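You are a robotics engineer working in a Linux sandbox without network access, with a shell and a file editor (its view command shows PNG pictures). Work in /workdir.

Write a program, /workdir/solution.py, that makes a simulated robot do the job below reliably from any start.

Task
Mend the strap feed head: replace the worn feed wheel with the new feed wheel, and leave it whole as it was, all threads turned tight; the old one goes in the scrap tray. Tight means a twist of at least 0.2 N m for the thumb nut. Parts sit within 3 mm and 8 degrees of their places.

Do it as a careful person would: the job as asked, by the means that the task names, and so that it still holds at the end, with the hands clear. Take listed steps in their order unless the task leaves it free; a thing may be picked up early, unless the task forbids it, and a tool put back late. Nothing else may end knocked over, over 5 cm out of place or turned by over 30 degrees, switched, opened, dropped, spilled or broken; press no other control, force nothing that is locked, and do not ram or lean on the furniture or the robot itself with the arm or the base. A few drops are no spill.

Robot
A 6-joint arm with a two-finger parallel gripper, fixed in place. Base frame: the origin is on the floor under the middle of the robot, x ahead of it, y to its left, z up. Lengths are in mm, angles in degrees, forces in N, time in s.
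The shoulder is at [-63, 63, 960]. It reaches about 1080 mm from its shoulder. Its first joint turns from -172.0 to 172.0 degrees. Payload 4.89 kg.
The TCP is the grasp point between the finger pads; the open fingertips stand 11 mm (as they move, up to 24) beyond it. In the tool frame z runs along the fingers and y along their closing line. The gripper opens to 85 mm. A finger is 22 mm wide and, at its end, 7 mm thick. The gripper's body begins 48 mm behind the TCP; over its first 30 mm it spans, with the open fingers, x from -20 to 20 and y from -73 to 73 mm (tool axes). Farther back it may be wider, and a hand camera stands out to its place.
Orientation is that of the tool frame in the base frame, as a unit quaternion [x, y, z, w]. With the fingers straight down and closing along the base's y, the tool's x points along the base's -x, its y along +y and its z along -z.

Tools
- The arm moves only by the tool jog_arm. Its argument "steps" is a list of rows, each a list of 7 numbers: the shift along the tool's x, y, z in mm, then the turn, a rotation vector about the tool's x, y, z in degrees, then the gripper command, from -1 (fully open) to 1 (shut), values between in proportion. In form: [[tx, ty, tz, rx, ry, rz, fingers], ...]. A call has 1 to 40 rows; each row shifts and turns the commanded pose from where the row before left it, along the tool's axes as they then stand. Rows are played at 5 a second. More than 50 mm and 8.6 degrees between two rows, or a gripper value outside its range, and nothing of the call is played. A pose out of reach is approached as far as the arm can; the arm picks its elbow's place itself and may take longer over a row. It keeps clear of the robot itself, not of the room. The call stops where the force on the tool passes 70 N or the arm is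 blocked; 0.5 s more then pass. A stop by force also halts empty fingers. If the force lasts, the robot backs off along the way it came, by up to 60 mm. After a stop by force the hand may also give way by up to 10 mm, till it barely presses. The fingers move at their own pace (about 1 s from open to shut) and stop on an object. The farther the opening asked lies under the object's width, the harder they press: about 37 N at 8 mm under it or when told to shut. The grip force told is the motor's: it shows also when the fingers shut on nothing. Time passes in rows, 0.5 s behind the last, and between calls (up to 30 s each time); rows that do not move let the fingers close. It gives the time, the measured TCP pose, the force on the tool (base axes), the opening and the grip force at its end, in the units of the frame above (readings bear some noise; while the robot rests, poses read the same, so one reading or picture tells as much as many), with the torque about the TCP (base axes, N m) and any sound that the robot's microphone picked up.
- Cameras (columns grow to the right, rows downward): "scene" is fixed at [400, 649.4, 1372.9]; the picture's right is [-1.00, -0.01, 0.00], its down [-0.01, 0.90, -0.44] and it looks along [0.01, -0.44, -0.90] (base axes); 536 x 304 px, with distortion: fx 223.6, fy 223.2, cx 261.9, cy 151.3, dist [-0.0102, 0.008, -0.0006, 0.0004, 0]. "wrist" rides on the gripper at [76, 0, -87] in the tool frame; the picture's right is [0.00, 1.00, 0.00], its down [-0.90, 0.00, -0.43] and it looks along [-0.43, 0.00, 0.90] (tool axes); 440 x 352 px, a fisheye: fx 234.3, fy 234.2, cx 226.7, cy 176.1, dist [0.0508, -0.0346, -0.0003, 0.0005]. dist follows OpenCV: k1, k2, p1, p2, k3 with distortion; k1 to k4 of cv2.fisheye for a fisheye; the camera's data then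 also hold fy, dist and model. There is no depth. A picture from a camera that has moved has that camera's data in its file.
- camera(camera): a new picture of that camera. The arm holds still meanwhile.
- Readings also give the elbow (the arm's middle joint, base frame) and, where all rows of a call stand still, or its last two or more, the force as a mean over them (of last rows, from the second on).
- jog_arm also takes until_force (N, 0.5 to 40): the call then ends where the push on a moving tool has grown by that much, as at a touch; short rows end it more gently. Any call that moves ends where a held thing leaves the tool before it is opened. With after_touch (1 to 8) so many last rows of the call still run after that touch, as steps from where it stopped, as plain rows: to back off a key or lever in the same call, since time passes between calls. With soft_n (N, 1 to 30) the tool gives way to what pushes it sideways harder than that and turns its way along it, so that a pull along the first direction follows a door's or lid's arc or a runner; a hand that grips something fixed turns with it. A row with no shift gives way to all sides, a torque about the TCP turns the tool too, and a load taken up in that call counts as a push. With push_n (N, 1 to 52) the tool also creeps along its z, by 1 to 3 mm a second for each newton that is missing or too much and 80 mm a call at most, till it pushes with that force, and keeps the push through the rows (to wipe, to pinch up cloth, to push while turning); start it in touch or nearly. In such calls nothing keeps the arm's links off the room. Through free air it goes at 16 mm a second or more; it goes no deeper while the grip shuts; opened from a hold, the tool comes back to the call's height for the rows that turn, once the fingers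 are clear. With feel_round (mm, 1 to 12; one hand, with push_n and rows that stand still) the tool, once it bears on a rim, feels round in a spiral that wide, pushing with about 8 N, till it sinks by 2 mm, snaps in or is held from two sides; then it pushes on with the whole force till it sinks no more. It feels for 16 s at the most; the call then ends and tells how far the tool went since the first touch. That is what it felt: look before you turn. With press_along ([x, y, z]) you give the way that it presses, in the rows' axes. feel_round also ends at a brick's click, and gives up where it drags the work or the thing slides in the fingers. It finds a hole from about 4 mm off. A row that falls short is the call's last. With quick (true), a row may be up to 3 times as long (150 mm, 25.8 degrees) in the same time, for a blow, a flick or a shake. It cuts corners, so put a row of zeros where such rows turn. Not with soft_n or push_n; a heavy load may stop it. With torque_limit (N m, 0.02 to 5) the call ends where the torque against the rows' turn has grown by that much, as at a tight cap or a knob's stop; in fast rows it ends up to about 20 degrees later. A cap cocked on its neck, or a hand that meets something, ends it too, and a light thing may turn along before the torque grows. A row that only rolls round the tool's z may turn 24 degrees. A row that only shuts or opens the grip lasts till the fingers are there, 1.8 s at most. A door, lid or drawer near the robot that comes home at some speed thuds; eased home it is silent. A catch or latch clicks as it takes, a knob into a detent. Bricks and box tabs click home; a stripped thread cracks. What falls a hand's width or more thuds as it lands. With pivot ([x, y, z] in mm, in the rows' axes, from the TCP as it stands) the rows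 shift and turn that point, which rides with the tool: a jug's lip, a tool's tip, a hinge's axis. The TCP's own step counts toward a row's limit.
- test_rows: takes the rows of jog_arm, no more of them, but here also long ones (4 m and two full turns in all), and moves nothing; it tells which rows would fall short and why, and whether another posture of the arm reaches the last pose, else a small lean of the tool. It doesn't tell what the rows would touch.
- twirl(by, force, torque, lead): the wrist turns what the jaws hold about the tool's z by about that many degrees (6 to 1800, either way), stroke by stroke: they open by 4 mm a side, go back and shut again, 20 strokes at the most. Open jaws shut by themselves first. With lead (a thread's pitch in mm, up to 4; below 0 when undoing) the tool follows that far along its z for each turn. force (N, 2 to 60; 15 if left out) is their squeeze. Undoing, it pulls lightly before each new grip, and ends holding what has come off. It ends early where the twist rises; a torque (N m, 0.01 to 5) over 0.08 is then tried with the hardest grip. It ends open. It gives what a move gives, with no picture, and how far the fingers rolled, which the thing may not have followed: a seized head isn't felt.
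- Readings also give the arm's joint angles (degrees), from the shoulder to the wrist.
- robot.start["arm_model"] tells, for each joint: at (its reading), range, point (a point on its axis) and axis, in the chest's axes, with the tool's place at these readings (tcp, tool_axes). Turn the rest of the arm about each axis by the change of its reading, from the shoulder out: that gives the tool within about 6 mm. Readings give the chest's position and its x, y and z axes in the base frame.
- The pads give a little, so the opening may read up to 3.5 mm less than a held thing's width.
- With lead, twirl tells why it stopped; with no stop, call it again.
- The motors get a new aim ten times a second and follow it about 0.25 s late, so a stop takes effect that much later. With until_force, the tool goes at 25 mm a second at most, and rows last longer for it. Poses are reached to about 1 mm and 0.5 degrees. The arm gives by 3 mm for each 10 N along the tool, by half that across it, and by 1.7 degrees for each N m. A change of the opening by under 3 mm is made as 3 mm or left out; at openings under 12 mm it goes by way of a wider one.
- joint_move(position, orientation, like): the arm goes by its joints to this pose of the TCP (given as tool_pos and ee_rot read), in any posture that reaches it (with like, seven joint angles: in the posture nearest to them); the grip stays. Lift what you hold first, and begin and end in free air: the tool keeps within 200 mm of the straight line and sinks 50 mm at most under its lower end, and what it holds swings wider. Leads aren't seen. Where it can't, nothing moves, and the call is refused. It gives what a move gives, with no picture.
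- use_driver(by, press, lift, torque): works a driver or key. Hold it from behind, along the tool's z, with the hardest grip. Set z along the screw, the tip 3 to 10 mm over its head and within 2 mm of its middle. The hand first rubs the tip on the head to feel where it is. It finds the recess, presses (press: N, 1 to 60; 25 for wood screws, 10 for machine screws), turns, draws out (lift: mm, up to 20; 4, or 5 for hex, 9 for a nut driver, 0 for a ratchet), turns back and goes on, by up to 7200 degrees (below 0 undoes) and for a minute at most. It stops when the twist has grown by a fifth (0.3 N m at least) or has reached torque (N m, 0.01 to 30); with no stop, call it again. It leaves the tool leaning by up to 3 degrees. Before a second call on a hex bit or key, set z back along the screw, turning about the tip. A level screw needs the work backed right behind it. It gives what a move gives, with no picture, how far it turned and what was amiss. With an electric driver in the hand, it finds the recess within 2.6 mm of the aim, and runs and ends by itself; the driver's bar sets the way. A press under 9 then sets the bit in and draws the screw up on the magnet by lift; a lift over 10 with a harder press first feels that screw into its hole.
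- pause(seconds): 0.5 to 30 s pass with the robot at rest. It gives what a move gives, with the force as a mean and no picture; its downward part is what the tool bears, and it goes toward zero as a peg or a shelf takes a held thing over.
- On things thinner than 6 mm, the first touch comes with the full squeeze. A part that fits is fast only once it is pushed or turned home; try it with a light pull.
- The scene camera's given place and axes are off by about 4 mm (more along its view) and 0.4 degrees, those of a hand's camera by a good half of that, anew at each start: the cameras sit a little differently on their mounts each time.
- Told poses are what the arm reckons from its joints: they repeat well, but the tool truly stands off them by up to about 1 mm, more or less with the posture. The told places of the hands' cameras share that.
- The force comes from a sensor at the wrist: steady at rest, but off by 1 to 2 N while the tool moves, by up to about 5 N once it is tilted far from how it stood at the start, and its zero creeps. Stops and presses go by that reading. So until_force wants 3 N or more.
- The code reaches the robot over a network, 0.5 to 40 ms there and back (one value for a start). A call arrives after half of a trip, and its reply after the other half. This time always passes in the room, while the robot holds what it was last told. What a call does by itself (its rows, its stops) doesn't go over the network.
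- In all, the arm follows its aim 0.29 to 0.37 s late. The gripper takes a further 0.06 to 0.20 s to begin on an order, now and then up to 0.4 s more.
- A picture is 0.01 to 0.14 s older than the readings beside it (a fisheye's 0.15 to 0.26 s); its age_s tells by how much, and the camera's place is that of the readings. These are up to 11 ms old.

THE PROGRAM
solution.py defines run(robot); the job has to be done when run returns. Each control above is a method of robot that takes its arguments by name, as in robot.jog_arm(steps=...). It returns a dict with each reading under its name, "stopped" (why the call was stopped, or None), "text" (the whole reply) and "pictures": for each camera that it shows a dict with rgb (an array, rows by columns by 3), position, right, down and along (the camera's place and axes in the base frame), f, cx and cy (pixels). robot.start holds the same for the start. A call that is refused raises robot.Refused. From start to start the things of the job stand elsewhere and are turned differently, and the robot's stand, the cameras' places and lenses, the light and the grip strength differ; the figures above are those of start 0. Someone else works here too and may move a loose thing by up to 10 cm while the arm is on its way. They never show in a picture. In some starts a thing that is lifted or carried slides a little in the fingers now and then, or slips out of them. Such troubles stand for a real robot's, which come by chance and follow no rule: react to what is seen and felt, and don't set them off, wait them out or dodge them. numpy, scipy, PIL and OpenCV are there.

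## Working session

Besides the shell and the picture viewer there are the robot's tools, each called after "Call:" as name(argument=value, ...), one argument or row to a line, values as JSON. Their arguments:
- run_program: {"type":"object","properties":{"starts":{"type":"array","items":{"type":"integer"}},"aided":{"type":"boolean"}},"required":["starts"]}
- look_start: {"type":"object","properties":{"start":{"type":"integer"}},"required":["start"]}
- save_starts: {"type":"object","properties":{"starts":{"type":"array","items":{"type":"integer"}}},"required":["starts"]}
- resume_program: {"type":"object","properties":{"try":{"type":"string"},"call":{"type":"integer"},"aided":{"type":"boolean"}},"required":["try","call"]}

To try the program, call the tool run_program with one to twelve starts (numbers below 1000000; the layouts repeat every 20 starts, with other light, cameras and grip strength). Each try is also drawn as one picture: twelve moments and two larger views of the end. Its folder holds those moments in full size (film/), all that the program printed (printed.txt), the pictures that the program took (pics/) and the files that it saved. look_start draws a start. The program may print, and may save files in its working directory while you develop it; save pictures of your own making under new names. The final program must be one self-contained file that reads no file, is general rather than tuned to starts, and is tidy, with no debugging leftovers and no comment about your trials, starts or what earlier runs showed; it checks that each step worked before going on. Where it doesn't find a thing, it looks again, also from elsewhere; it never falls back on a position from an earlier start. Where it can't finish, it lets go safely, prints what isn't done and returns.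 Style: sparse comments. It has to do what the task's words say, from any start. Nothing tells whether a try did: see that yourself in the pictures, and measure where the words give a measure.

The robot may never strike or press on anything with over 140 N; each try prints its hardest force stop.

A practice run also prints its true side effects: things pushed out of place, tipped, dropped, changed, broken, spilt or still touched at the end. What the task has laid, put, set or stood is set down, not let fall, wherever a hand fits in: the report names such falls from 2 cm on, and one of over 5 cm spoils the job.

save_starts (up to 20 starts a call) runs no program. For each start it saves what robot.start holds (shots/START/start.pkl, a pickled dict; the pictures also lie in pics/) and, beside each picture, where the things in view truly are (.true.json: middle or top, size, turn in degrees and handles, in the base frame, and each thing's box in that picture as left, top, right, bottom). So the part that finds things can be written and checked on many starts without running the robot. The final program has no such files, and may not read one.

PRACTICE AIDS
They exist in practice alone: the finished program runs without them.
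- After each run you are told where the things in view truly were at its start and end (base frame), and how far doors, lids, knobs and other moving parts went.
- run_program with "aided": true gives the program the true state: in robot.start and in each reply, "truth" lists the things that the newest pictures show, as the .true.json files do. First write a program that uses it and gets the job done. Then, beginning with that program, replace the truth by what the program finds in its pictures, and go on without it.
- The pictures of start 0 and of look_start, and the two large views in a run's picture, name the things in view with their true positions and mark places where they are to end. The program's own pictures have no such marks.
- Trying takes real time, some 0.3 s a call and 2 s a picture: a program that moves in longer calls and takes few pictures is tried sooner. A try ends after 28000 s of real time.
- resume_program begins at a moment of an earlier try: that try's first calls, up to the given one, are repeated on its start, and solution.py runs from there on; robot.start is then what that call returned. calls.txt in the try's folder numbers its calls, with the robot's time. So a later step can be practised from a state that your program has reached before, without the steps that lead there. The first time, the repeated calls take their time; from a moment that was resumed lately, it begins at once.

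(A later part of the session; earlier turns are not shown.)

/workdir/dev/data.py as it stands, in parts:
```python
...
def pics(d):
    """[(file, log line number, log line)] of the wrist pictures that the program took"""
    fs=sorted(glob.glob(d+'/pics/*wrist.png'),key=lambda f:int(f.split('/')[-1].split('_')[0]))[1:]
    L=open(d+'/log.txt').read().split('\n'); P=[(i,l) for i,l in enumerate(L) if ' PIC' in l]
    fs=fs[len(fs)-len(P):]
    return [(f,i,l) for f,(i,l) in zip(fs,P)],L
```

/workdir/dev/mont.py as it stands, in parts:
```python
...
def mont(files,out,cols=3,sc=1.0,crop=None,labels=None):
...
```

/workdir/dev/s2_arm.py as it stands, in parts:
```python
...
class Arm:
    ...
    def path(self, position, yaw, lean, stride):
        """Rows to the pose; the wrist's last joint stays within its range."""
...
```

```bash
cd /workdir/dev; cat s3_job.py
```

```text
# ---------------------------------------------------------------- the job

# Boxes (x, y, half x, half y, top over the table) of the fixed head in its own frame.
HEAD_BOXES = [(-15, 0, 66, 134, 10), (-15, 0, 58, 112, 46), (95, -40, 58, 32, 55),
              (0, STUD_Y, 9, 9, 86), (0, -STUD_Y, 9, 9, 86)]


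@dataclass(eq=False)
class Part:
    name: str
    kind: Kind
    pose: np.ndarray = None
    mounted: bool = False


def box_distance(points, pose, half):
    beyond = abs(turned(points[..., :2] - pose[:2], -pose[3])) - half
    return np.linalg.norm(np.maximum(beyond, 0), axis=-1) + np.minimum(beyond.max(axis=-1), 0)


def hand_points(gap):
    """Points on the fingers, the body and the camera in the hand's frame (z up)."""
    sides = [(x, y) for x in (-1, 0, 1) for y in (-1, 1)]
    return np.array([(11 * x, (gap / 2 + 7) * y, -22) for x, y in sides]
                    + [(12 * x, (gap / 2 + 16) * y, 8) for x, y in sides]
                    + [(20 * x, 73 * y, 40) for x, y in sides]
                    + [(x, y, 60) for x in (-50, -75, -105) for y in (-25, 25)], float)


class Job:
    def __init__(self, robot):
        self.arm = Arm(robot)
        self.nuts = [Part('thumb nut', NUT, mounted=True), Part('thumb nut', NUT, mounted=True)]
        self.guard = Part('guard', GUARD, mounted=True)
        self.cap = Part('shaft cap', CAP, mounted=True)
        self.worn = Part('worn feed wheel', WHEEL, mounted=True)
        self.wheel = Part('new feed wheel', WHEEL)
        self.tray = Part('scrap tray', TRAY)
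        self.parts = [*self.nuts, self.guard, self.cap, self.worn, self.wheel, self.tray]
        self.head = None
        self.held, self.hold = None, None
        self.guard_spot = None
        self.table, self.table_colour = None, None

    def on_head(self, x, y, z):
        return np.array([*(self.head[:2] + turned((x, y), self.head[3])), z, self.head[3]])

    def stud(self, index):
        return self.on_head(0, (STUD_Y, -STUD_Y)[index], NUT_SEAT)

    # ------------------------------------------------------------ finding things

    def view_from(self, xy, z, yaw=None, gap=OPEN):
        """A picture from over a point, with the hand's camera on the robot's side unless a yaw is given."""
        heading, radius = bearing(xy)
        xy = np.array(xy[:2]) + turned((np.clip(radius, 380, 780 if z > TRAVEL else 900) - radius, 0), heading)
        self.arm.rise(min(z, TRAVEL))
        self.arm.move([*xy, z], heading if yaw is None else yaw, gap=None if self.held else gap)
        return self.arm.look()

    def find_the_head(self):
        hints = [blob for picture in self.arm.robot.start['pictures'].values()
                 for blob in blobs(View(picture), GUARD, (0, 0), 1000, GUARD_SEAT, 0.4)
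                 if 400 < bearing(blob[0])[1] < 900]
        hints.sort(key=lambda hint: -sum(score for pose, score in hints if distance(pose, hint[0]) < 60))
        sweep = [turned((680, 0), angle) for angle in sorted(
            range(-90, 91, 30), key=lambda angle: abs(angle - bearing(self.arm.position)[0]))]
        visited = []
        self.arm.rise(SURVEY)
        for place in [pose[:2] for pose, _ in hints] + sweep:
            if any(distance(place, other) < 150 for other in visited):
                continue
            visited.append(place)
            heading, radius = bearing(place)
            self.swing_to(place + turned((min(radius, 740) - radius, 0), heading))
            pose = find_head(self.arm.look(), place)
            if pose is not None:
                self.set_head(pose)
                return
        raise Trouble('the feed head was not found')

    def swing_to(self, xy):
        """At survey height round the robot's own column."""
        (start, radius), end = bearing(self.arm.position), bearing(xy)[0]
        for heading in np.linspace(start, end, 2 + int(abs(end - start) // 60))[1:-1]:
            self.arm.move([*turned((max(radius, 550), 134), heading), SURVEY], heading)
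        self.arm.move([*xy, SURVEY], end, gap=OPEN)

    def set_head(self, guard):
        self.guard.pose = guard
        self.head = np.array([*(guard[:2] + turned((-HANDLE_X, 0), guard[3])), TABLE, wrap(guard[3])])
        self.cap.pose, self.worn.pose = self.on_head(0, 0, CAP_SEAT), self.on_head(0, 0, WHEEL_SEAT)
        for index, nut in enumerate(self.nuts):
            nut.pose = self.stud(index)

    def survey(self):
        """Maps the free table in front of the head and finds the new wheel and the tray."""
        view = self.view_from(self.on_head(-140, 0, 0), SURVEY, self.head[3])
        grid = level_grid((0, 0), 420, 4, TABLE)
        front = (abs(grid[..., 0] + 170) < 80) & (abs(grid[..., 1]) < 250)
        within = (grid[..., 0] > -330) & (grid[..., 0] < 40)
        grid[..., :2] = self.head[:2] + turned(grid[..., :2], self.head[3])
        rgb, inside = view.colours(grid)
        self.table_colour = np.median(rgb[front & inside], axis=0)
        clear = np.uint8(self.bare(cv2.GaussianBlur(rgb, (0, 0), 1)) & inside & within)
        self.table = grid, 4 * cv2.distanceTransform(np.pad(clear, 1), cv2.DIST_L2, 5)[1:-1, 1:-1]
        for part in (self.tray, self.wheel):
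            part.pose = self.spot(view, part, self.head, 520, [TABLE])
            if part.pose is None:
                self.search(part, self.head)
        self.guard_spot = self.free_spot(self.guard)

    def bare(self, rgb):
        red, green, blue = np.moveaxis(np.log((rgb + 0.02) / (self.table_colour + 0.02)), -1, 0)
        return np.sqrt((red - green) ** 2 + (blue - green) ** 2 + (green / 4) ** 2) < 0.28

    def measure_head(self):
        """Views of the nuts from several sides give both the head's pose and the camera's mounting error."""
        stations = [(0, 900, 0), (STUD_Y, 850, -90), (STUD_Y, 850, 90), (0, 900, 90),
                    (-STUD_Y, 850, 90), (-STUD_Y, 850, -90), (0, 900, -90)]
        self.arm.move(self.on_head(-20, 0, 960)[:3], self.head[3], gap=OPEN)
        views = []
        for y, z, yaw in stations:
            self.arm.move(self.on_head(0, y, z)[:3], self.head[3] + yaw)
            views.append(self.arm.look())
        for span in (9, 2.5):
            sightings = []
            for view in views:
                for index, side in enumerate((1, -1)):
                    column, row = view.pixels(self.stud(index)[:3] + (0, 0, NUT.height))
                    if 25 < column < 415 and 25 < row < 225:
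                        sightings.append((view, side, fit([view], NUT.outline, self.stud(index), (span, span, 0, 0))[0]))
            error, guard, miss = calibrate(sightings, self.guard.pose)
            self.arm.camera_error += error
            views = [view.corrected(error) for view in views]
            self.set_head(guard)
        if miss > 2:
            raise Trouble('the thumb nuts could not be measured')

    def spot(self, view, part, near, reach, levels):
        """The part's pose in this picture, or None."""
        kind, found = part.kind, []
        others = [other for other in self.parts if other not in (part, self.held) and other.pose is not None
                  and other.kind.hues[0] < kind.hues[1] and kind.hues[0] < other.kind.hues[1]]
        for z in levels:
            for pose, match in blobs(view, kind, near, reach, z):
                if any(self.explains(other, view, pose + (0, 0, kind.height, 0), kind) for other in others):
                    continue
                slack = 5 + 3 * view.pixel_size(pose)
                for flip in (0, 180) if kind is GUARD else (0,):
                    span = (slack, slack, 0, {0: 0, 60: 30, 180: 10}[kind.symmetry])
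                    fitted, score = fit([view], kind.outline, pose + (0, 0, 0, flip), span)
                    found.append((score * match - distance(fitted, near) / 4000, score, fitted))
        found = [entry for entry in found if entry[1] > 0.25]
        return max(found, key=lambda entry: entry[0])[2] if found else None

    @staticmethod
    def explains(other, view, point, kind):
        """Whether the ray to the point meets the coloured top of another part."""
        if other.kind is TRAY and kind is not CAP:
            return False
        top = other.pose[2] + 0.75 * other.kind.height
        ray = point[:3] - view.position
        hit = view.position + ray * (top - view.position[2]) / ray[2]
        return box_distance(hit, other.pose, np.array(other.kind.patch[:2])) < 2

    def search(self, part, near):
        """Looks for a part from higher up, farther and farther from where it was."""
        centre = np.array(near[:2])
        ring = [self.on_head(x, y, 0)[:2] for x, y in ((-120, 0), (0, 280), (0, -280), (-200, 280), (-200, -280), (90, 0))]
        for xy, z in [(centre, 980)] + [(xy, SURVEY) for xy in sorted(ring, key=lambda xy: distance(xy, centre))]:
            pose = self.spot(self.view_from(xy, z), part, centre, 520, [TABLE])
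            if pose is not None:
                part.pose = pose
                return
        raise Trouble('the %s was not found' % part.name)

    def locate(self, part):
        """Finds a loose part from just over it."""
        for _ in range(4):
            last = part.pose
            yaw = self.grasp_yaw(part) if part.kind is GUARD else None
            view = self.view_from(last, TRAVEL, yaw, part.kind.width + 28)
            pose = self.spot(view, part, last, 150, [TABLE])
            if pose is None:
                self.search(part, last)
                continue
            part.pose = pose
            if distance(pose, last) < 40:
                return view
        raise Trouble('the %s could not be located' % part.name)

    # ------------------------------------------------------------ room on the table

    def obstacles(self, part):
        """(pose, half size, top) of everything but the part."""
        boxes = [(self.on_head(x, y, 0), (half_x, half_y), TABLE + top) for x, y, half_x, half_y, top in HEAD_BOXES]
        return boxes + [(other.pose, other.kind.half, other.pose[2] + (5 if other.kind is GUARD else other.kind.height))
                        for other in self.parts if other is not part and other.pose is not None]

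    def free_spot(self, part):
        """A pose on the bare table, near the part, with room for the fingers around it."""
        grid, room = self.table
        boxes = [(pose, half) for pose, half, _ in self.obstacles(part)]
        if part is not self.guard and self.guard.mounted:
            boxes.append((self.guard_spot, GUARD.half))
        for pose, half in boxes:
            room = np.minimum(room, box_distance(grid, pose, np.array(half)))
        radius = np.hypot(grid[..., 0], grid[..., 1])
        room = np.float32(np.where((radius > 380) & (radius < 880), room, 0))
        choices = []
        for turn in (0, 30, -30, 60, -60, 90) if part.kind is GUARD else (0,):
            if part.kind is GUARD:
                cells = level_grid((0, 0), 120, 4, 0)
                margin = cv2.erode(room, np.uint8(box_distance(cells, (0, 0, 0, turn), np.array(GUARD.half)) <= 0))
            else:
                margin = room - part.kind.half[0] - 14
            cost = (np.linalg.norm(grid[..., :2] - part.pose[:2], axis=-1) + abs(turn)
                    - 6 * np.minimum(margin, 32) + 1e4 * (margin < 8))
            best = np.unravel_index(cost.argmin(), cost.shape)
            choices.append((cost[best], np.array([*grid[best], self.head[3] + turn])))
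        cost, pose = min(choices, key=lambda choice: choice[0])
        if cost > 5e3:
            raise Trouble('there is no room for the %s' % part.name)
        return pose

    def grasp_yaw(self, part, view=None):
        """The tool's yaw that suits the part and leaves the hand most room."""
        kind, pose = part.kind, part.pose
        heading = bearing(pose)[0]
        if kind is GUARD:
            yaws = pose[3] + np.array([-90.0, 90.0])
        elif kind is WHEEL and part is self.wheel:
            yaws = pose[3] + np.arange(0, 360, 60.0)
        else:
            yaws = heading + np.arange(0, 360, 15.0)
        costs = []
        for yaw in yaws:
            points = hand_points(self.grasp_gap(kind))
            points = np.c_[turned(points[:, :2], yaw), points[:, 2]] + pose[:3] + (0, 0, kind.grip)
            room = min(box_distance(points[points[:, 2] < top + 4], other, np.array(half)).min(initial=20)
                       for other, half, top in self.obstacles(part))
            cost = abs(wrap(yaw - heading)) / 20 - room + 100 * (abs(wrap(yaw - heading)) > 165)
            if view is not None and kind is not GUARD:
                cost -= 12 * self.bare(view.colours(np.c_[points[:12, :2], np.full(12, TABLE)][None])[0]).mean()
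            costs.append(cost)
        return yaws[np.argmin(costs)]

    @staticmethod
    def grasp_gap(kind):
        return kind.width + 20

    # ------------------------------------------------------------ taking and putting down

    def shut_on(self, part):
        """Closes the fingers; true if the part's width is between them."""
        width = part.kind.width
        self.arm.set_gap(width - 14 if part.kind is WHEEL else 0)
        if not width - 5 < self.arm.gap < width + 2.5:
            self.arm.set_gap(self.grasp_gap(part.kind))
            return False
        self.held, self.arm.held_width = part, width
        self.hold = np.array([0, 0, -part.kind.grip, part.pose[3] - self.arm.attitude()[0]])
        return True

    def let_go(self, room=16):
        part, self.held, self.arm.held_width = self.held, None, None
        self.arm.set_gap(part.kind.width + room)

    def held_pose(self):
        yaw = self.arm.attitude(self.arm.rotation)[0]
        return np.array([*(self.arm.position[:2] + turned(self.hold[:2], yaw)),
                         self.arm.position[2] + self.hold[2], yaw + self.hold[3]])

    def look_at_held(self):
        """Measures where the part sits between the fingers; returns how far that has changed."""
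        kind, before = self.held.kind, self.hold
        view = self.arm.look().relative_to(self.arm.position, self.arm.rotation * DOWN.inv())
        self.hold, score = fit([view], kind.outline, before * (1, 0, 1, 1), (12, 2, 0, {0: 0, 60: 30, 180: 4}[kind.symmetry]))
        return distance(self.hold, before)

    def tool_pose(self, pose, yaw):
        """TCP position that brings the held part to the pose, at the given yaw of the tool."""
        return np.array([*(pose[:2] - turned(self.hold[:2], yaw)), pose[2] - self.hold[2]])

    def carry_over(self, pose, yaw):
        self.arm.rise()
        self.arm.move([*self.tool_pose(pose, yaw)[:2], TRAVEL], yaw)

    def pick_up(self, part):
        """Takes a loose part, upright in the fingers, and lifts it."""
        arm, kind = self.arm, part.kind
        for _ in range(6):
            view = self.locate(part)
            lean = lean_needed(part.pose[:3] + (0, 0, 60))
            yaw = bearing(part.pose)[0] if lean else self.grasp_yaw(part, view)
            offset = np.array([*turned((-12 * math.tan(math.radians(lean)), 0), yaw), kind.grip + 0.1 * lean])
            arm.move(part.pose[:3] + offset + (0, 0, 75), yaw, gap=self.grasp_gap(kind))
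            arm.move(part.pose[:3] + offset + (0, 0, 38), yaw, lean)
            pose = self.spot(arm.look(), part, part.pose, 40, [part.pose[2]])
            if pose is None or distance(pose, part.pose) > 5:
                continue
            if kind.symmetry:
                change = wrap(pose[3] - part.pose[3], kind.symmetry)
                if abs(change) > 10:
                    continue
                pose[3], yaw = part.pose[3] + change, yaw + change * (not lean)
            part.pose = pose
            arm.move(pose[:3] + offset + (0, 0, 32), yaw, lean, exact=True)
            if arm.feel(pose[:3] + offset, 6, 4, yaw, lean) or not self.shut_on(part):
                continue
            if not lean:
                arm.rise(arm.aim[2] + 15)
                self.look_at_held()
                return
            self.bring_closer(part, offset, lean)
        raise Trouble('the %s could not be picked up' % part.name)

    def bring_closer(self, part, offset, lean):
        """Sets a part that was taken with a leaning hand down where the hand can stand upright."""
        arm, spot = self.arm, self.free_spot(part)
        arm.rise()
        yaw = bearing(spot)[0]
        tool = spot[:3] + (*turned(offset[:2], yaw - bearing(part.pose)[0]), offset[2])
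        arm.move([*tool[:2], TRAVEL], yaw, lean)
        arm.move(tool + (0, 0, 12), yaw, lean)
        arm.feel(tool - (0, 0, 6), 4, 1.5, yaw, lean)
        part.pose = spot
        self.let_go()
        arm.move(arm.aim + (0, 0, 40), lean=lean)

    def set_down(self, pose, yaw):
        """Lowers the held part to the pose and lets go; false, still holding, if it meets something sooner."""
        arm, part = self.arm, self.held
        self.carry_over(pose, yaw)
        target = self.tool_pose(pose, yaw)
        arm.move(target + (0, 0, 42), yaw)
        if arm.lower(target[2] + 6, 6, 4) and self.held_pose()[2] > pose[2] + 9:
            return False
        arm.lower(target[2] - 8, 4, 1.2)
        part.pose = np.array([*self.held_pose()[:2], pose[2], self.held_pose()[3]])
        self.let_go()
        arm.rise()
        return True

    def park(self):
        part = self.held
        for _ in range(4):
            spot = self.free_spot(part)
            if self.set_down(spot, spot[3] - self.hold[3] if part.kind is GUARD else bearing(spot)[0]):
                return
            grid, room = self.table
            self.table = grid, np.minimum(room, np.linalg.norm(grid[..., :2] - spot[:2], axis=-1) - 30)
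        raise Trouble('the %s could not be put down' % part.name)

    def with_part(self, part, take, put):
        """Takes a part and puts it where it belongs; fetches it again if it slips out on the way."""
        for _ in range(5):
            try:
                if part.mounted:
                    take()
                else:
                    self.pick_up(part)
                if put() is not False:
                    return
            except Slipped:
                print('the %s slipped out of the fingers' % part.name)
                part.pose = np.array([*self.held_pose()[:2], TABLE, self.held_pose()[3]])
                self.let_go(20)
        raise Trouble('the %s could not be put in its place' % part.name)

    # ------------------------------------------------------------ taking apart

    def grip_mounted(self, part, pose, yaw, gap):
        arm = self.arm
        target = pose[:3] + (0, 0, part.kind.grip)
        arm.rise()
        arm.move([*target[:2], TRAVEL], yaw, gap=gap)
        arm.move(target + (0, 0, 24), yaw, exact=True)
        if arm.lower(target[2], 8, 4) or not self.shut_on(part):
            raise Trouble('the %s could not be gripped' % part.name)

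    def comes_away(self, pull=3.5):
        """Pulls lightly: a part that is still held fast pulls back."""
        arm = self.arm
        before = arm.force[2] + (arm.aim[2] - arm.position[2]) / GIVE[2]
        arm.jog([(0, 0, -pull, 0, 0, 0)] + [np.zeros(6)] * 2)
        return arm.force[2] > -4.0

    def regrip_nut(self, nut, z, spin):
        """Opens, rolls the wrist round to the given joint angle and closes on the nut again."""
        arm = self.arm
        arm.held_width = None
        arm.set_gap(NUT.width + 9)
        arm.move([*nut.pose[:2], z + NUT.grip], bearing(nut.pose)[0] - spin)
        idle_twist = arm.twist
        if not self.shut_on(nut):
            raise Trouble('a thumb nut was lost from its stud')
        return idle_twist

    def unscrew(self, nut):
        arm, z = self.arm, NUT_SEAT
        self.grip_mounted(nut, nut.pose, bearing(nut.pose)[0] - 165, NUT.width + 14)
        arm.jog(rolls(-15, most=3))
        for _ in range(14):
            angle = -165 - arm.spin
            arm.jog(rolls(angle, angle / 360 * THREAD_PITCH))
            z -= angle / 360 * THREAD_PITCH
            if self.comes_away():
                nut.mounted = False
                if arm.feel(arm.aim + (0, 0, 12), 7, 3):
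                    nut.mounted = True
                else:
                    self.look_at_held()
                    return
            self.regrip_nut(nut, min(z, NUT_SEAT + 7), 165)
        raise Trouble('a thumb nut did not come off')

    def lift_off(self, part, yaw, gap, force):
        """Grips a part on the head and draws it straight up."""
        self.grip_mounted(part, part.pose, yaw, gap)
        if part.kind is not GUARD:
            self.arm.move([*self.arm.position[:2], self.arm.aim[2]])
        if self.arm.feel(self.arm.aim + (0, 0, 40), force, 3):
            raise Trouble('the %s does not come off' % part.name)
        part.mounted = False
        self.look_at_held()

    def guard_yaw(self):
        heading = bearing(self.head)[0]
        return min(self.head[3] + 90, self.head[3] - 90, key=lambda yaw: abs(wrap(yaw - heading)))

    def scrap(self):
        """Sets the held wheel down in the tray."""
        arm, tray = self.arm, self.tray
        for _ in range(5):
            last = tray.pose
            heading = bearing(last)[0]
            view = self.view_from(last[:2] + turned((75, 0), heading), TRAVEL + 50)
            pose = self.spot(view, tray, last, 200, [TABLE])
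            if pose is None:
                self.search(tray, last)
                continue
            tray.pose = pose
            if distance(pose, last) > 40:
                continue
            floor = np.array([*pose[:2], TABLE + 4, 0])
            yaw = heading + wrap(pose[3] + 90 - heading, 180)
            self.carry_over(floor, yaw)
            arm.move(self.tool_pose(floor, yaw) + (0, 0, 45), yaw)
            if self.in_tray(arm.look(), floor) and self.set_down(floor, yaw):
                return self.in_tray(arm.look(), self.worn.pose)
        raise Trouble('the worn wheel could not be put in the tray')

    @staticmethod
    def in_tray(view, pose):
        """Whether the tray's colour shows round a wheel at this place, on the side that the hand leaves free."""
        ring = circle(42, 4, 1)[:, :3] + pose[:3]
        rgb, inside = view.colours(ring[None])
        facing = (ring[:, :2] - pose[:2]) @ (view.position[:2] - pose[:2]) > 0
        return bool(coloured(rgb, TRAY)[0, facing].mean() > 0.6)

    # ------------------------------------------------------------ putting together

    def line_up(self, seat, above, yaw=None):
        """Brings the held part over its seat, measured afresh in the fingers."""
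        for height in (TRAVEL, None):
            tool_yaw = seat[3] - self.hold[3] if yaw is None else yaw
            if self.held.kind is WHEEL:
                tool_yaw = seat[3] + wrap(tool_yaw - seat[3], WHEEL.symmetry)
            if height:
                self.carry_over(seat, tool_yaw)
            self.arm.move(self.tool_pose(seat, tool_yaw) + (0, 0, above), tool_yaw, exact=not height)
            if height:
                self.look_at_held()

    def sinks_to(self, z, force=5):
        """Lowers the held part until it touches; true if its underside got down to z."""
        self.arm.lower(z - 6 - self.hold[2], force, 1.5)
        return self.held_pose()[2] < z

    def feel_in(self, z):
        self.arm.jog([np.zeros(6)] * 2, push_n=8, feel_round=4)
        return self.held_pose()[2] < z or self.sinks_to(z)

    def fit_wheel(self):
        arm, seat = self.arm, self.on_head(0, 0, WHEEL_SEAT)
        for _ in range(3):
            self.line_up(seat, 38)
            yaw = arm.attitude()[0]
            if not self.sinks_to(WHEEL_SEAT + 2, 8) and self.held_pose()[2] > CAP_SEAT + 3:
                self.feel_in(CAP_SEAT + 3)
            for turn in (4, -4, 11, -11):
                if WHEEL_SEAT + 2 < self.held_pose()[2] < CAP_SEAT + 3:
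                    arm.jog(rolls(arm.attitude()[0] - yaw - turn, most=1), push_n=8, torque_limit=0.1)
                    self.sinks_to(WHEEL_SEAT + 2, 12)
            if self.held_pose()[2] < WHEEL_SEAT + 2:
                return self.leave_mounted(seat, 12)
        self.park()
        return False

    def fit_cap(self):
        arm, seat = self.arm, self.on_head(0, 0, CAP_SEAT)
        for _ in range(3):
            self.line_up(seat, 18, self.head[3])
            if self.sinks_to(CAP_SEAT + 4.5, 4) or self.feel_in(CAP_SEAT + 4.5):
                arm.lower(arm.aim[2] - 12, 20, 0.8)
                if 'snap' in arm.reading['text'] or self.held_pose()[2] < CAP_SEAT + 1:
                    return self.leave_mounted(seat, 16)
        self.park()
        return False

    def fit_guard(self):
        seat = self.on_head(HANDLE_X, 0, GUARD_SEAT)
        for _ in range(3):
            self.line_up(seat, 26)
            if self.sinks_to(GUARD_SEAT + 3) or self.feel_in(GUARD_SEAT + 3):
                return self.leave_mounted(seat, 18)
        self.park()
        return False

    def leave_mounted(self, seat, room):
        self.held.pose, self.held.mounted = seat, True
        self.let_go(room)
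        self.arm.rise()

    def start_thread(self, seat):
        """Sets the held nut on its stud and turns it until it resists a pull."""
        arm = self.arm
        self.line_up(seat, 20, bearing(seat)[0] + 165)
        if not (self.sinks_to(NUT_SEAT + 9.5, 4) or self.feel_in(NUT_SEAT + 9.5)):
            return False
        pivot = [-float(self.hold[0]), float(self.hold[1]), 0.0]
        for _ in range(2):
            arm.jog([(0, 0, (3 - arm.force[2]) * GIVE[2], 0, 0, 0)])
            arm.jog(rolls(160, 160 / 360 * THREAD_PITCH, most=8), pivot=pivot, torque_limit=0.15)
            arm.jog([(0, 0, -max(arm.force[2], 0) * GIVE[2], 0, 0, 0)])
            if not self.comes_away():
                return True
            self.sinks_to(NUT_SEAT + 9.5, 4)
        return False

    def screw_on(self, nut, seat):
        arm = self.arm
        if not any(self.start_thread(seat) for _ in range(3)):
            self.park()
            return False
        nut.pose, nut.mounted = seat, True
        z = NUT_SEAT + 6
        for _ in range(12):
            self.regrip_nut(nut, max(z, NUT_SEAT), -165)
            stopped = arm.jog(rolls(330, 330 / 360 * THREAD_PITCH), torque_limit=0.12)
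            z -= (arm.spin + 165) / 360 * THREAD_PITCH
            if stopped and self.tighten(nut, max(z, NUT_SEAT)):
                return self.leave_mounted(seat, 12)
        raise Trouble('a thumb nut did not get tight')

    def tighten(self, nut, z):
        """Turns on in small steps until the twist is well over what counts as tight."""
        arm, twists = self.arm, []
        idle = self.regrip_nut(nut, z, 0)
        for _ in range(25):
            arm.jog(rolls(2) + [np.zeros(6)])
            twists.append(arm.twist - idle)
            if min(twists[-2:]) > TIGHT - 0.04 and twists[-1] > TIGHT:
                return True
        return np.mean(twists[-8:]) > 0.22

    # ------------------------------------------------------------ the whole

    def steps(self):
        along_studs = lambda: self.head[3]
        yield 'find the feed head', self.find_the_head
        yield 'find the new wheel and the tray', self.survey
        yield 'measure the head', self.measure_head
        for nut in self.nuts:
            yield 'undo a thumb nut', lambda nut=nut: self.with_part(nut, lambda: self.unscrew(nut), self.park)
        yield 'take the guard off', lambda: self.with_part(
            self.guard, lambda: self.lift_off(self.guard, self.guard_yaw(), 38, 20), self.park)
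        yield 'pull the shaft cap off', lambda: self.with_part(
            self.cap, lambda: self.lift_off(self.cap, along_studs(), 42, 35), self.park)
        yield 'put the worn wheel in the tray', lambda: self.with_part(
            self.worn, lambda: self.lift_off(self.worn, along_studs(), 70, 25), self.scrap)
        yield 'fit the new wheel', lambda: self.with_part(self.wheel, None, self.fit_wheel)
        yield 'press the shaft cap on', lambda: self.with_part(self.cap, None, self.fit_cap)
        yield 'put the guard on', lambda: self.with_part(self.guard, None, self.fit_guard)
        for index, nut in enumerate(self.nuts):
            yield 'screw a thumb nut tight', lambda nut=nut, index=index: self.with_part(
                nut, None, lambda: self.screw_on(nut, self.stud(index)))

    def withdraw(self):
        """Puts down whatever is held and takes the hand away."""
        if self.held and not self.held.mounted:
            try:
                self.park()
            except (Trouble, Slipped) as trouble:
                print('while letting go: %s' % trouble)
        if self.held:
            self.let_go()
        self.arm.rise(960)


def run(robot):
    job = Job(robot)
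    steps = list(job.steps())
    for index, (name, step) in enumerate(steps):
        try:
            step()
        except (Trouble, robot.Refused) as trouble:
            print('Stopped: %s. Not done: %s.' % (trouble, '; '.join(name for name, _ in steps[index:])))
            break
    else:
        print('The feed wheel is replaced and the head is closed.')
    job.withdraw()
```

View /workdir/start0/pics/000_scene.png

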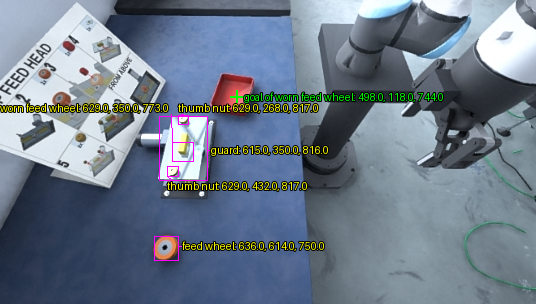

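```bash
cd /workdir; ls; ls runs; cat dev/summ.py dev/data.py dev/t6.py dev/mont.py; ls runs/015* | head -30; nproc
```

```text
__pycache__
dev
pics
runs
shots
solution.py
start0
002_start1
003_start3
004_start3
005_start3
006_start3
007_start3
008_start3
009_start3
010_start3
011_start3
012_start3
013_start0
013_start12
013_start13
013_start14
013_start19
013_start2
013_start7
013_start9
014_start11
014_start17
014_start19
014_start3
015_start20
015_start21
015_start22
015_start24
015_start25
015_start26
015_start27
015_start28
015_start29
015_start30
015_start32
015_start33
import sys,re,glob
for d in sorted(sum([glob.glob(a) for a in sys.argv[1:]],[])):
    try: L=open(d+'/log.txt').read().split('\n')
    except: continue
    o=[]; mz=[]; cur=None; strokes=0
    for i,l in enumerate(L):
        t=l.strip()
        if t.startswith('> tighten'): mz=[]
        m=re.search(r'Mz (\S+)',t)
        if m and ' rz2 ' in t: mz.append(float(m.group(1)))
        if 'rz330' in t and 'torque' in t or 'rz-33' in t and 'gap 2' in t or 'rz-31' in t and 'gap 2' in t: strokes+=1
        if t.startswith('< unscrew'): o.append('u%d'%strokes); strokes=0
        if t.startswith('< tighten'): o.append('T%s(%ds %dx %.2f)'%(t.split()[2][0],strokes,len(mz),mz[-1] if mz else 0)); strokes=0
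        if t.startswith('> feel_in'): o.append('feel')
        if t.startswith('< start_thread F'): o.append('nothread')
        if t.startswith('> search'): o.append('search')
        if t.startswith('> bring_closer'): o.append('closer')
        if t.startswith('> pick_up'): o.append('|'+t.split('<')[1][:5]); nloc=0
        if t.startswith('> locate'):
            nloc=locals().get('nloc',0)+1
            if nloc>1: o.append('re')
        if 'push_n' in t and 'feel' not in t: o.append('tw')
        if 'left the tool' in t: o.append('SLIP')
        if t.startswith('> regrasp'): o.append('regrasp')
        m=re.match(r'< look_at_held (\S+) hold \[(.*?)\]',t)
        if m:
            h=[float(x) for x in m.group(2).split()]
            if abs(h[0])>1.8 or abs(h[1])>1: o.append('h(%.1f,%.1f)'%tuple(h[:2]))
    g=re.findall(r'gap 25\.\d (\d+)',' '.join(L))
    print(d[5:],'g',g[0] if g else '-',' '.join(o))
import json,glob,pickle,numpy as np,cv2
def truth0(s):
    T=[]
    for f in glob.glob(f'/workdir/shots/{s%20}/pics/*.true.json'):
        for t in json.load(open(f))['things']:
            if not any(t['name']==o['name'] and t.get('centre')==o.get('centre') for o in T): T.append(t)
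    return T
def head0(s):
    w=[t for t in truth0(s) if t['name']=='worn feed wheel'][0]
    return np.array(w['centre'][:2]),(w['yaw']+90+180)%360-180
def rot(h):
    h=np.radians(h); return np.array([[np.cos(h),-np.sin(h)],[np.sin(h),np.cos(h)]])
def pics(d):
    """[(file, log line number, log line)] of the wrist pictures that the program took"""
    fs=sorted(glob.glob(d+'/pics/*wrist.png'),key=lambda f:int(f.split('/')[-1].split('_')[0]))[1:]
    L=open(d+'/log.txt').read().split('\n'); P=[(i,l) for i,l in enumerate(L) if ' PIC' in l]
    fs=fs[len(fs)-len(P):]
    return [(f,i,l) for f,(i,l) in zip(fs,P)],L
import sys,re; sys.path.insert(0,'/workdir/dev')
from data import *; from cam import load; from mont import mont
from sol import *
np.set_printoptions(suppress=True,linewidth=200,precision=2)
KINDS={28.5:NUT,26:CAP,24:WHEEL,32:GUARD}
def held(d):
    head,e=pickle.load(open(d+'/cal.pkl','rb')); P,L=pics(d); out=[]
    for f,i,l in P:
        m=re.search(r'< look_at_held \S+ hold \[(.*?)\]',L[i+1])
        if not m: continue
        hold=np.array(m.group(1).split(),float); v=View(load(f))
        A=v.axes; z=-(-0.43*0+0)*A[0]
        # hand frame from the told mount
        M=np.array([[0,1,0],[0.903,0,0.43],[0.43,0,-0.903]])
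        pos=np.array([-75.7,0,86.1])
        out.append((f,KINDS[round(-hold[2]*2)/2] if round(-hold[2]*2)/2 in KINDS else None,hold,View(v.picture,pos,M).corrected(e),l))
    return out
def draw(v,k,pose,half=24):
    g=level_grid(pose*(0,0,0,0),half,half/130,pose[2]+k.height); im=(v.colours(g)[0][...,::-1]*255).astype(np.uint8).copy()
    o=k.outline; P=np.c_[turned(o[:,:2],pose[3]),o[:,2]]+pose[:3]
    r=P-v.position; Q=v.position+r*((g[0,0,2]-v.position[2])/r[:,2:3])
    for q in Q: cv2.circle(im,(int(round((q[0]+half)*130/half)),int(round((q[1]+half)*130/half))),1,(0,255,0),-1)
    cv2.line(im,(0,130),(260,130),(255,255,255),1); cv2.line(im,(130,0),(130,260),(255,255,255),1)
    return im
if __name__=='__main__':
    ims=[];ls=[]
    for d in sys.argv[1:]:
        for f,k,hold,v,l in held(d):
            ims.append(draw(v,k,hold,34 if k in(WHEEL,GUARD) else 22)); ls.append(f[-13:-10]+' %.1f %.1f'%tuple(hold[:2]))
    mont(ims,'dev/a.png',7,1,labels=ls)
import sys,cv2,numpy as np
def mont(files,out,cols=3,sc=1.0,crop=None,labels=None):
    ims=[]
    for k,f in enumerate(files):
        im=cv2.imread(f) if isinstance(f,str) else f
        if crop: im=im[crop[1]:crop[3],crop[0]:crop[2]]
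        im=cv2.resize(im,None,fx=sc,fy=sc,interpolation=cv2.INTER_CUBIC)
        lab=labels[k] if labels else (f.split('/')[-1][:3] if isinstance(f,str) else str(k))
        cv2.putText(im,lab,(5,18),0,0.55,(0,255,255),2); ims.append(im)
    h=max(i.shape[0] for i in ims);w=max(i.shape[1] for i in ims)
    M=np.zeros(((len(ims)+cols-1)//cols*h,cols*w,3),np.uint8)
    for k,im in enumerate(ims): M[k//cols*h:k//cols*h+im.shape[0],k%cols*w:k%cols*w+im.shape[1]]=im
    cv2.imwrite(out,M)
if __name__=='__main__':
    mont(sys.argv[4:],sys.argv[1],int(sys.argv[2]),float(sys.argv[3]))
runs/015_start20:
cal.pkl
calls.txt
film
film.png
log.txt
pics
printed.txt
solution.py

runs/015_start21:
cal.pkl
calls.txt
film
film.png
log.txt
pics
printed.txt
solution.py

runs/015_start22:
cal.pkl
calls.txt
film
film.png
log.txt
pics
printed.txt
solution.py

2
```

```bash
cd /workdir; python3 dev/summ.py 'runs/015*'; grep -n -B14 -A22 'left the tool' runs/015_start29/log.txt | cut -c1-260 | head -90
```

```text
015_start20 g 43 u7 u7 |new f |shaft feel |guard h(0.4,-1.2) h(0.2,-1.1) |thumb TT(7s 20x 0.32) |thumb TT(7s 23x 0.39)
015_start21 g 41 u7 u7 h(0.4,-1.2) |new f |shaft |guard h(0.4,-1.5) h(0.4,-1.3) |thumb TT(7s 8x 0.36) |thumb TT(7s 1x 0.43)
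015_start22 g 52 u7 u7 h(-0.1,-1.3) |new f |shaft feel |guard h(0.2,-1.3) |thumb TT(7s 4x 0.27) |thumb TT(7s 22x 0.36)
015_start24 g 45 u7 u7 h(-0.5,-1.5) |new f tw |shaft |guard h(0.4,-1.8) h(0.4,-1.6) |thumb feel TT(7s 17x 0.30) |thumb TT(7s 8x 0.38)
015_start25 g 47 u7 u7 h(0.2,-1.4) |new f |shaft |guard h(0.1,-1.8) SLIP |guard h(0.4,-1.8) h(0.2,-1.2) |thumb SLIP |thumb TT(7s 9x 0.40) |thumb feel TT(7s 8x 0.35)
015_start26 g 43 u7 u7 h(0.5,-1.2) |new f tw |shaft |guard h(0.4,-1.1) h(0.4,-1.2) |thumb TT(7s 13x 0.28) |thumb TT(7s 13x 0.28)
015_start27 g - 
015_start28 g 36 u7 u7 h(0.0,-1.1) |new f |shaft |guard h(0.4,-1.6) h(0.4,-1.5) |thumb feel TT(8s 18x 0.36) |thumb TF(7s 25x 0.31) TT(1s 13x 0.36)
015_start29 g 51 u7 u7 |new f re |shaft feel |guard h(1.2,-1.1) |thumb SLIP |thumb h(-7.4,-1.8) h(-17.4,-2.2) nothread h(-12.1,-2.8) nothread h(-3.0,-1.9) |thumb
015_start30 g 42 u7 u7 h(1.0,-1.5) |new f |shaft feel |guard h(0.1,-1.6) h(0.0,-1.5) |thumb TT(7s 18x 0.36) |thumb TT(7s 12x 0.34)
015_start32 g 50 u7 u7 h(1.1,-1.2) |new f |shaft |guard h(0.2,-1.5) h(0.4,-1.3) |thumb TT(7s 4x 0.31) |thumb TT(7s 7x 0.37)
015_start33 g 49 u7 u7 h(-1.1,-1.2) h(-7.5,1.2)
507-   < spot [ 494.43 -605.63  740.      0.  ] hold None at None
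508-   #234 t403 n2 dz6.1 rz-0  p [494.7, -606.0, 800.8] F [0.0, -0.1, 0.1] Mz 0.03 gap 46.0 0 j 0  
509-   #235 t405 n9 dz32.1 rz-0 {'until_force': 6} p [494.3, -605.4, 768.6] F [-0.2, 0.5, 0.1] Mz 0.02 gap 46.0 0 j 0  
510-   > shut_on <thumb nut [ 494.43 -605.63  740.      0.  ]>
511-    #236 t406 n1 dz0.0 rz0  p [494.3, -605.4, 768.8] F [-0.1, 0.6, 0.2] Mz 0.02 gap 25.7 52 j 0  
512-   < shut_on True hold [  0.     0.   -28.5   64.72] at [ 494.3  -605.4   740.3    -0.12]
513-   #237 t408 n2 dz-15.0 rz0  p [494.4, -605.6, 783.6] F [0.2, 0.3, -0.7] Mz 0.0 gap 25.7 52 j 0  
514-   > look_at_held
515-    #238 PIC feed wh [300.0, -629.0, 773.0] y121.0 t0; guard [300.0, -613.0, 814.0] y-180.0 t17; shaft c [300.0, -629.0, 791.0] y-179.0 t0; thumb n [494.0, -606.0, 763.0] y166.0 t0; thumb n [141.0, -496.0, 748.0] y158.0 t0; worn fe [17.0, -577.0, 754.0] y-
516-   < look_at_held 0.375 hold [  0.38   0.   -28.5   64.72] at [ 494.56 -605.94  755.1    -0.12]
517-  < pick_up None hold [  0.38   0.   -28.5   64.72] at [ 494.56 -605.94  755.1    -0.12]
518-  > screw_on <thumb nut [ 494.43 -605.63  740.      0.  ]> [ 382.14 -629.38  809.    -90.06]
519-   > start_thread [ 382.14 -629.38  809.    -90.06]
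520-    > line_up [ 382.14 -629.38  809.    -90.06] 20 91.17995600514199
521:     #239 t409 n5 dz-96.5 rz0  p [494.5, -605.7, 879.9] F [0.0, 0.2, 0.1] Mz 0.04 gap 0.0 20 j 0 stopped in row 5: the held thing left the tool; the commanded pose is  
522-  #240 t411 n1 dz0.0 rz0  p [494.5, -605.8, 880.0] F [0.1, 0.0, -0.2] Mz 0.04 gap 46.0 0 j 0  
523-  > pick_up <thumb nut [ 494.66 -606.04  740.     -0.12]>
524-   > locate <thumb nut [ 494.66 -606.04  740.     -0.12]>
525-    #241 t412 n2 dz-0.1 rz-0  p [494.6, -605.8, 880.1] F [0.3, 0.0, -0.2] Mz 0.03 gap 53.8 0 j 0  
526-    #242 PIC feed wh [300.0, -629.0, 773.0] y121.0 t0; guard [300.0, -613.0, 814.0] y-180.0 t17; shaft c [300.0, -629.0, 791.0] y-179.0 t0; thumb n [508.0, -607.0, 751.0] y-12.0 t44; thumb n [141.0, -496.0, 748.0] y158.0 t0; worn fe [17.0, -577.0, 754.0] y
527-    > spot <view> <thumb nut [ 494.66 -606.04  740.     -0.12]> [ 494.66 -606.04  740.     -0.12] 150 [740.0]
528-    < spot [ 510.88 -602.21  740.      0.  ] hold None at None
529-   < locate <view> hold None at None
530-   > grasp_yaw <thumb nut [ 510.88 -602.21  740.      0.  ]> <view>
531-   < grasp_yaw -63.43797765532656 hold None at None
532-   #243 t413 n3 dz36.6 rz-1  p [510.5, -602.5, 843.7] F [0.1, 0.2, 0.0] Mz 0.03 gap 46.0 0 j 0  
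533-   #244 t414 n2 dz37.1 rz0  p [510.4, -602.5, 806.3] F [0.2, 0.1, -0.3] Mz 0.06 gap 46.0 0 j 0  
534-   #245 PIC feed wh [300.0, -629.0, 773.0] y121.0 t0; guard [300.0, -613.0, 814.0] y-180.0 t17; shaft c [300.0, -629.0, 791.0] y-179.0 t0; thumb n [508.0, -607.0, 751.0] y-12.0 t44; thumb n [141.0, -496.0, 748.0] y158.0 t0; worn fe [17.0, -577.0, 754.0] y-
535-   > spot <view> <thumb nut [ 510.88 -602.21  740.      0.  ]> [ 510.88 -602.21  740.      0.  ] 40 [np.float64(740.0)]
536-   < spot [ 510.75 -602.75  740.      0.  ] hold None at None
537-   #246 t415 n2 dz5.9 rz0  p [510.4, -602.3, 799.9] F [0.3, 0.5, 0.1] Mz 0.0 gap 46.0 0 j 0  
538-   #247 t417 n8 dz31.8 rz0 {'until_force': 6} p [510.3, -602.7, 768.1] F [0.1, 0.2, 0.0] Mz 0.05 gap 46.0 0 j 0  
539-   > shut_on <thumb nut [ 510.75 -602.75  740.      0.  ]>
540-    #248 t419 n1 dz0.0 rz0  p [510.4, -602.6, 768.2] F [0.1, 0.5, 0.1] Mz 0.02 gap 25.7 52 j 0  
541-   < shut_on True hold [  0.     0.   -28.5   63.44] at [ 510.4 -602.6  739.7    0.1]
542-   #249 t420 n2 dz-15.0 rz0  p [510.5, -602.7, 783.9] F [0.0, 0.3, -0.9] Mz 0.0 gap 25.7 52 j 0  
543-   > look_at_held
```

```bash
cd /workdir; grep -n -A32 '> fit_guard' runs/015_start29/log.txt | cut -c1-250; grep -o 'guard \[[^]]*\] y[-0-9.]* t[0-9]*' runs/015_start2[0-8]/log.txt | awk -F: '{a[$1]=$2} END{for(k in a) print k,a[k]}'
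```

```text
474:  > fit_guard
475-   > line_up [ 300.15 -615.3   804.    -90.06] 26
476-    #221 t385 n5 dz-92.9 rz0  p [299.6, -461.2, 879.7] F [0.4, 0.3, -1.6] Mz 0.01 gap 17.9 52 j -78  
477-    #222 t388 n8 dz-0.2 rz0  p [299.0, -614.0, 880.1] F [0.1, 0.5, -2.1] Mz 0.02 gap 17.9 52 j -80  
478-    #223 t389 n2 dz18.0 rz0  p [299.0, -614.2, 861.9] F [0.3, 0.2, -1.7] Mz 0.05 gap 17.9 51 j -80  
479-    > look_at_held
480-     #224 PIC feed wh [300.0, -629.0, 773.0] y121.0 t0; guard [300.0, -615.0, 843.0] y180.0 t0; shaft c [300.0, -629.0, 791.0] y-179.0 t0; thumb n [494.0, -606.0, 748.0] y166.0 t0; thumb n [141.0, -496.0, 748.0] y158.0 t0; worn fe [17.0, -577.0, 
481-    < look_at_held 0.16666666666666674 hold [  1.25  -0.92 -32.   269.83] at [ 300.25 -615.12  829.9   269.83]
482-    #225 t390 n2 dz-0.0 rz-0  p [299.0, -614.3, 861.5] F [0.1, 0.3, -1.6] Mz 0.03 gap 17.9 52 j -81  
483-   < line_up None hold [  1.25  -0.92 -32.   269.83] at [ 300.25 -615.22  829.5   269.83]
484-   > sinks_to 807.0
485-    #226 t394 n20 dz28.9 rz-0 {'until_force': 5} p [298.9, -614.3, 835.7] F [0.4, -0.1, 2.8] Mz 0.06 gap 17.9 52 j -81  
486-   < sinks_to True hold [  1.25  -0.92 -32.   269.83] at [ 300.15 -615.22  803.7   269.83]
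487-   > leave_mounted [ 300.15 -615.3   804.    -90.06] 18
488-    #227 t396 n1 dz0.0 rz0  p [298.9, -614.2, 836.0] F [0.0, 0.4, 0.4] Mz 0.03 gap 35.9 0 j -80  
489-    #228 t397 n3 dz-47.0 rz0  p [298.7, -614.0, 880.7] F [0.4, 0.4, -0.3] Mz 0.03 gap 35.9 0 j -80  
490-   < leave_mounted None hold None at None
491-  < fit_guard None hold None at None
492- < with_part None hold None at None
493- > with_part <thumb nut [ 493.7  -604.81  740.     83.86]> None <f>
494-  > pick_up <thumb nut [ 493.7  -604.81  740.     83.86]>
495-   > locate <thumb nut [ 493.7  -604.81  740.     83.86]>
496-    #229 t400 n8 dz0.3 rz65  p [494.1, -605.1, 880.2] F [0.2, 0.4, -0.4] Mz 0.02 gap 53.8 0 j 0  
497-    #230 PIC feed wh [300.0, -629.0, 773.0] y121.0 t0; guard [300.0, -613.0, 814.0] y-180.0 t17; shaft c [300.0, -629.0, 791.0] y-179.0 t0; thumb n [494.0, -606.0, 748.0] y166.0 t0; thumb n [141.0, -496.0, 748.0] y158.0 t0; worn fe [17.0, -577.0,
498-    > spot <view> <thumb nut [ 493.7  -604.81  740.     83.86]> [ 493.7  -604.81  740.     83.86] 150 [740.0]
499-    < spot [ 494.3  -605.81  740.      0.  ] hold None at None
500-   < locate <view> hold None at None
501-   > grasp_yaw <thumb nut [ 494.3  -605.81  740.      0.  ]> <view>
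502-   < grasp_yaw -64.71953139083523 hold None at None
503-   #231 t401 n2 dz36.5 rz-0  p [494.6, -606.1, 844.3] F [0.0, 0.4, 0.1] Mz 0.04 gap 46.0 0 j 0  
504-   #232 t402 n2 dz37.2 rz-0  p [494.5, -606.0, 806.8] F [-0.1, 0.3, 0.0] Mz 0.02 gap 46.0 0 j 0  
505-   #233 PIC feed wh [300.0, -629.0, 773.0] y121.0 t0; guard [300.0, -613.0, 814.0] y-180.0 t17; shaft c [300.0, -629.0, 791.0] y-179.0 t0; thumb n [494.0, -606.0, 748.0] y166.0 t0; thumb n [141.0, -496.0, 748.0] y158.0 t0; worn fe [17.0, -577.0, 
506-   > spot <view> <thumb nut [ 494.3  -605.81  740.      0.  ]> [ 494.3  -605.81  740.      0.  ] 40 [np.float64(740.0)]
runs/015_start24/log.txt guard [616.0, 149.0, 816.0] y-90.0 t0
runs/015_start22/log.txt guard [648.0, -364.0, 816.0] y-135.0 t0
runs/015_start28/log.txt guard [616.0, 300.0, 816.0] y-90.0 t0
runs/015_start21/log.txt guard [616.0, 349.0, 816.0] y-90.0 t0
runs/015_start20/log.txt guard [616.0, 350.0, 816.0] y-90.0 t0
runs/015_start26/log.txt guard [682.0, -400.0, 816.0] y-135.0 t0
runs/015_start25/log.txt guard [612.0, -329.0, 816.0] y-135.0 t0
```

View /workdir/runs/015_start29/film.png

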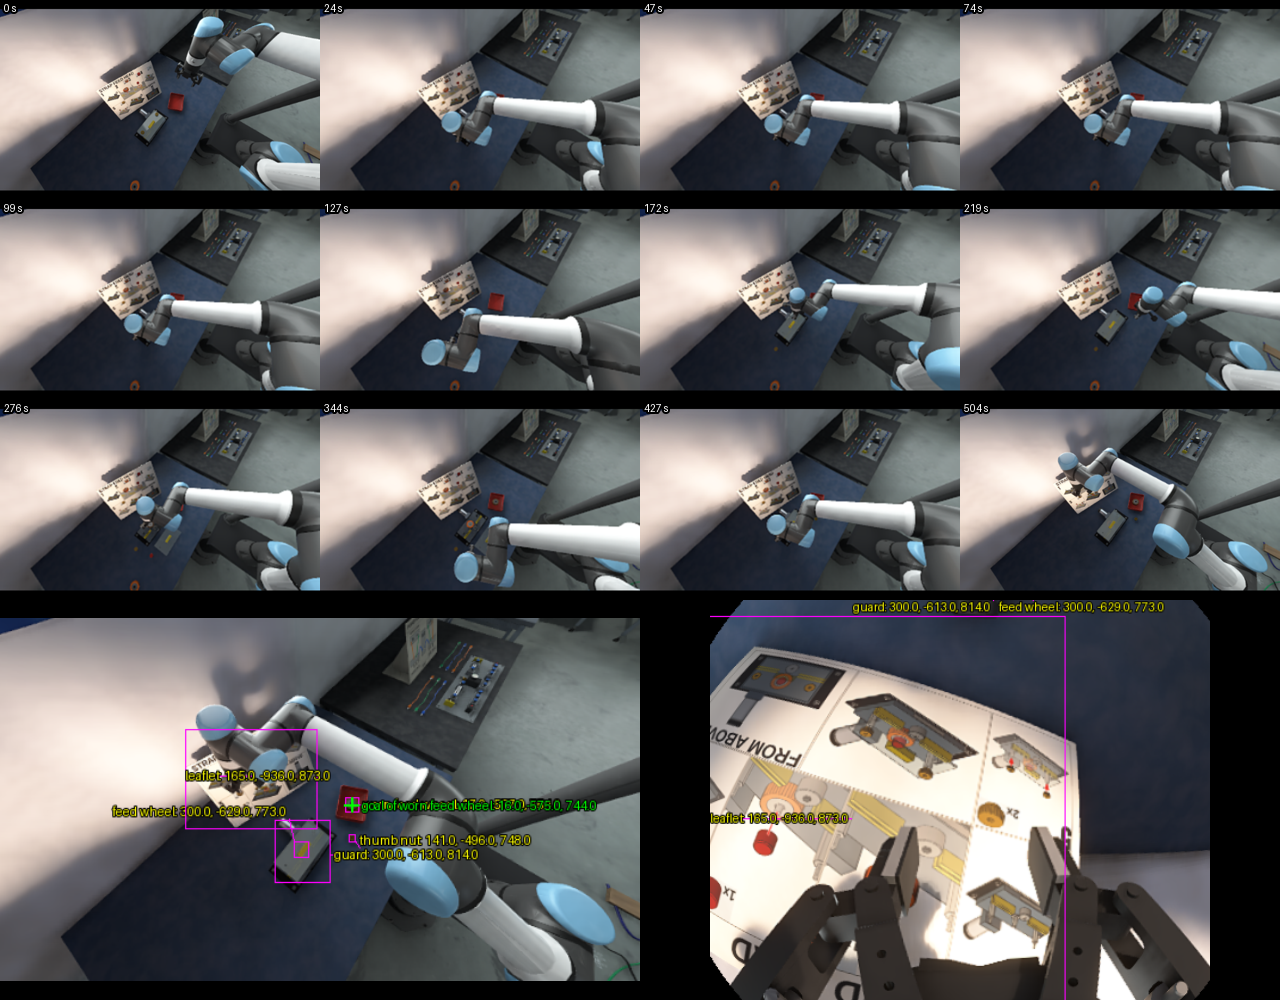

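```bash
cd /workdir; for d in runs/014* runs/015*; do echo -n "$d: "; awk '/< fit_guard/{f=1} f' $d/log.txt | grep -o 'guard \[[^]]*\] y[-0-9.]* t[0-9]*' | awk '{printf "%s/%s ", $4,$6}'; echo; done; python3 - <<'E'
import sys; sys.path.insert(0,'dev')
from data import *; from mont import mont
P,L=pics('runs/015_start29')
sel=[p for p in P if any('#%d '%n in p[2] for n in (224,230,233,238,242,245))]+[p for p in P if p[1]>540][:6]
mont([p[0] for p in sel],'dev/a.png',4,0.9,labels=[p[2].split()[0] for p in sel])
E
```

```text
runs/014_start11: 814.0]/t17 814.0]/t17 814.0]/t17 814.0]/t17 816.0]/t0 816.0]/t0 816.0]/t0 816.0]/t0 
runs/014_start17: 814.0]/t17 814.0]/t17 814.0]/t17 814.0]/t17 816.0]/t0 816.0]/t0 816.0]/t0 816.0]/t0 
runs/014_start19: 814.0]/t17 814.0]/t17 814.0]/t17 814.0]/t17 816.0]/t0 816.0]/t0 816.0]/t0 816.0]/t0 
runs/014_start3: 814.0]/t16 814.0]/t16 814.0]/t16 814.0]/t16 816.0]/t0 816.0]/t0 816.0]/t0 816.0]/t0 
runs/015_start20: 814.0]/t17 814.0]/t17 814.0]/t17 814.0]/t17 816.0]/t0 816.0]/t0 816.0]/t0 816.0]/t0 
runs/015_start21: 814.0]/t17 814.0]/t17 814.0]/t17 814.0]/t17 816.0]/t0 816.0]/t0 816.0]/t0 816.0]/t0 
runs/015_start22: 814.0]/t17 814.0]/t17 814.0]/t17 814.0]/t17 816.0]/t0 816.0]/t0 816.0]/t0 816.0]/t0 
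runs/015_start24: 814.0]/t17 814.0]/t17 814.0]/t17 814.0]/t17 816.0]/t0 816.0]/t0 816.0]/t0 816.0]/t0 
runs/015_start25: 814.0]/t17 814.0]/t17 814.0]/t17 814.0]/t17 814.0]/t17 814.0]/t17 814.0]/t17 816.0]/t0 816.0]/t0 816.0]/t0 816.0]/t0 
runs/015_start26: 814.0]/t17 814.0]/t17 814.0]/t17 814.0]/t17 816.0]/t0 816.0]/t0 816.0]/t0 816.0]/t0 
runs/015_start27: 
runs/015_start28: 814.0]/t17 814.0]/t17 814.0]/t17 814.0]/t17 816.0]/t0 816.0]/t0 816.0]/t0 816.0]/t0 
runs/015_start29: 814.0]/t17 814.0]/t17 814.0]/t17 814.0]/t17 814.0]/t17 814.0]/t17 814.0]/t17 814.0]/t16 814.0]/t16 814.0]/t17 814.0]/t17 814.0]/t17 814.0]/t17 
runs/015_start30: 814.0]/t17 814.0]/t17 814.0]/t17 814.0]/t17 816.0]/t0 816.0]/t0 816.0]/t0 816.0]/t0 
runs/015_start32: 814.0]/t17 814.0]/t17 814.0]/t17 814.0]/t17 816.0]/t0 816.0]/t0 816.0]/t0 816.0]/t0 
runs/015_start33: 
```

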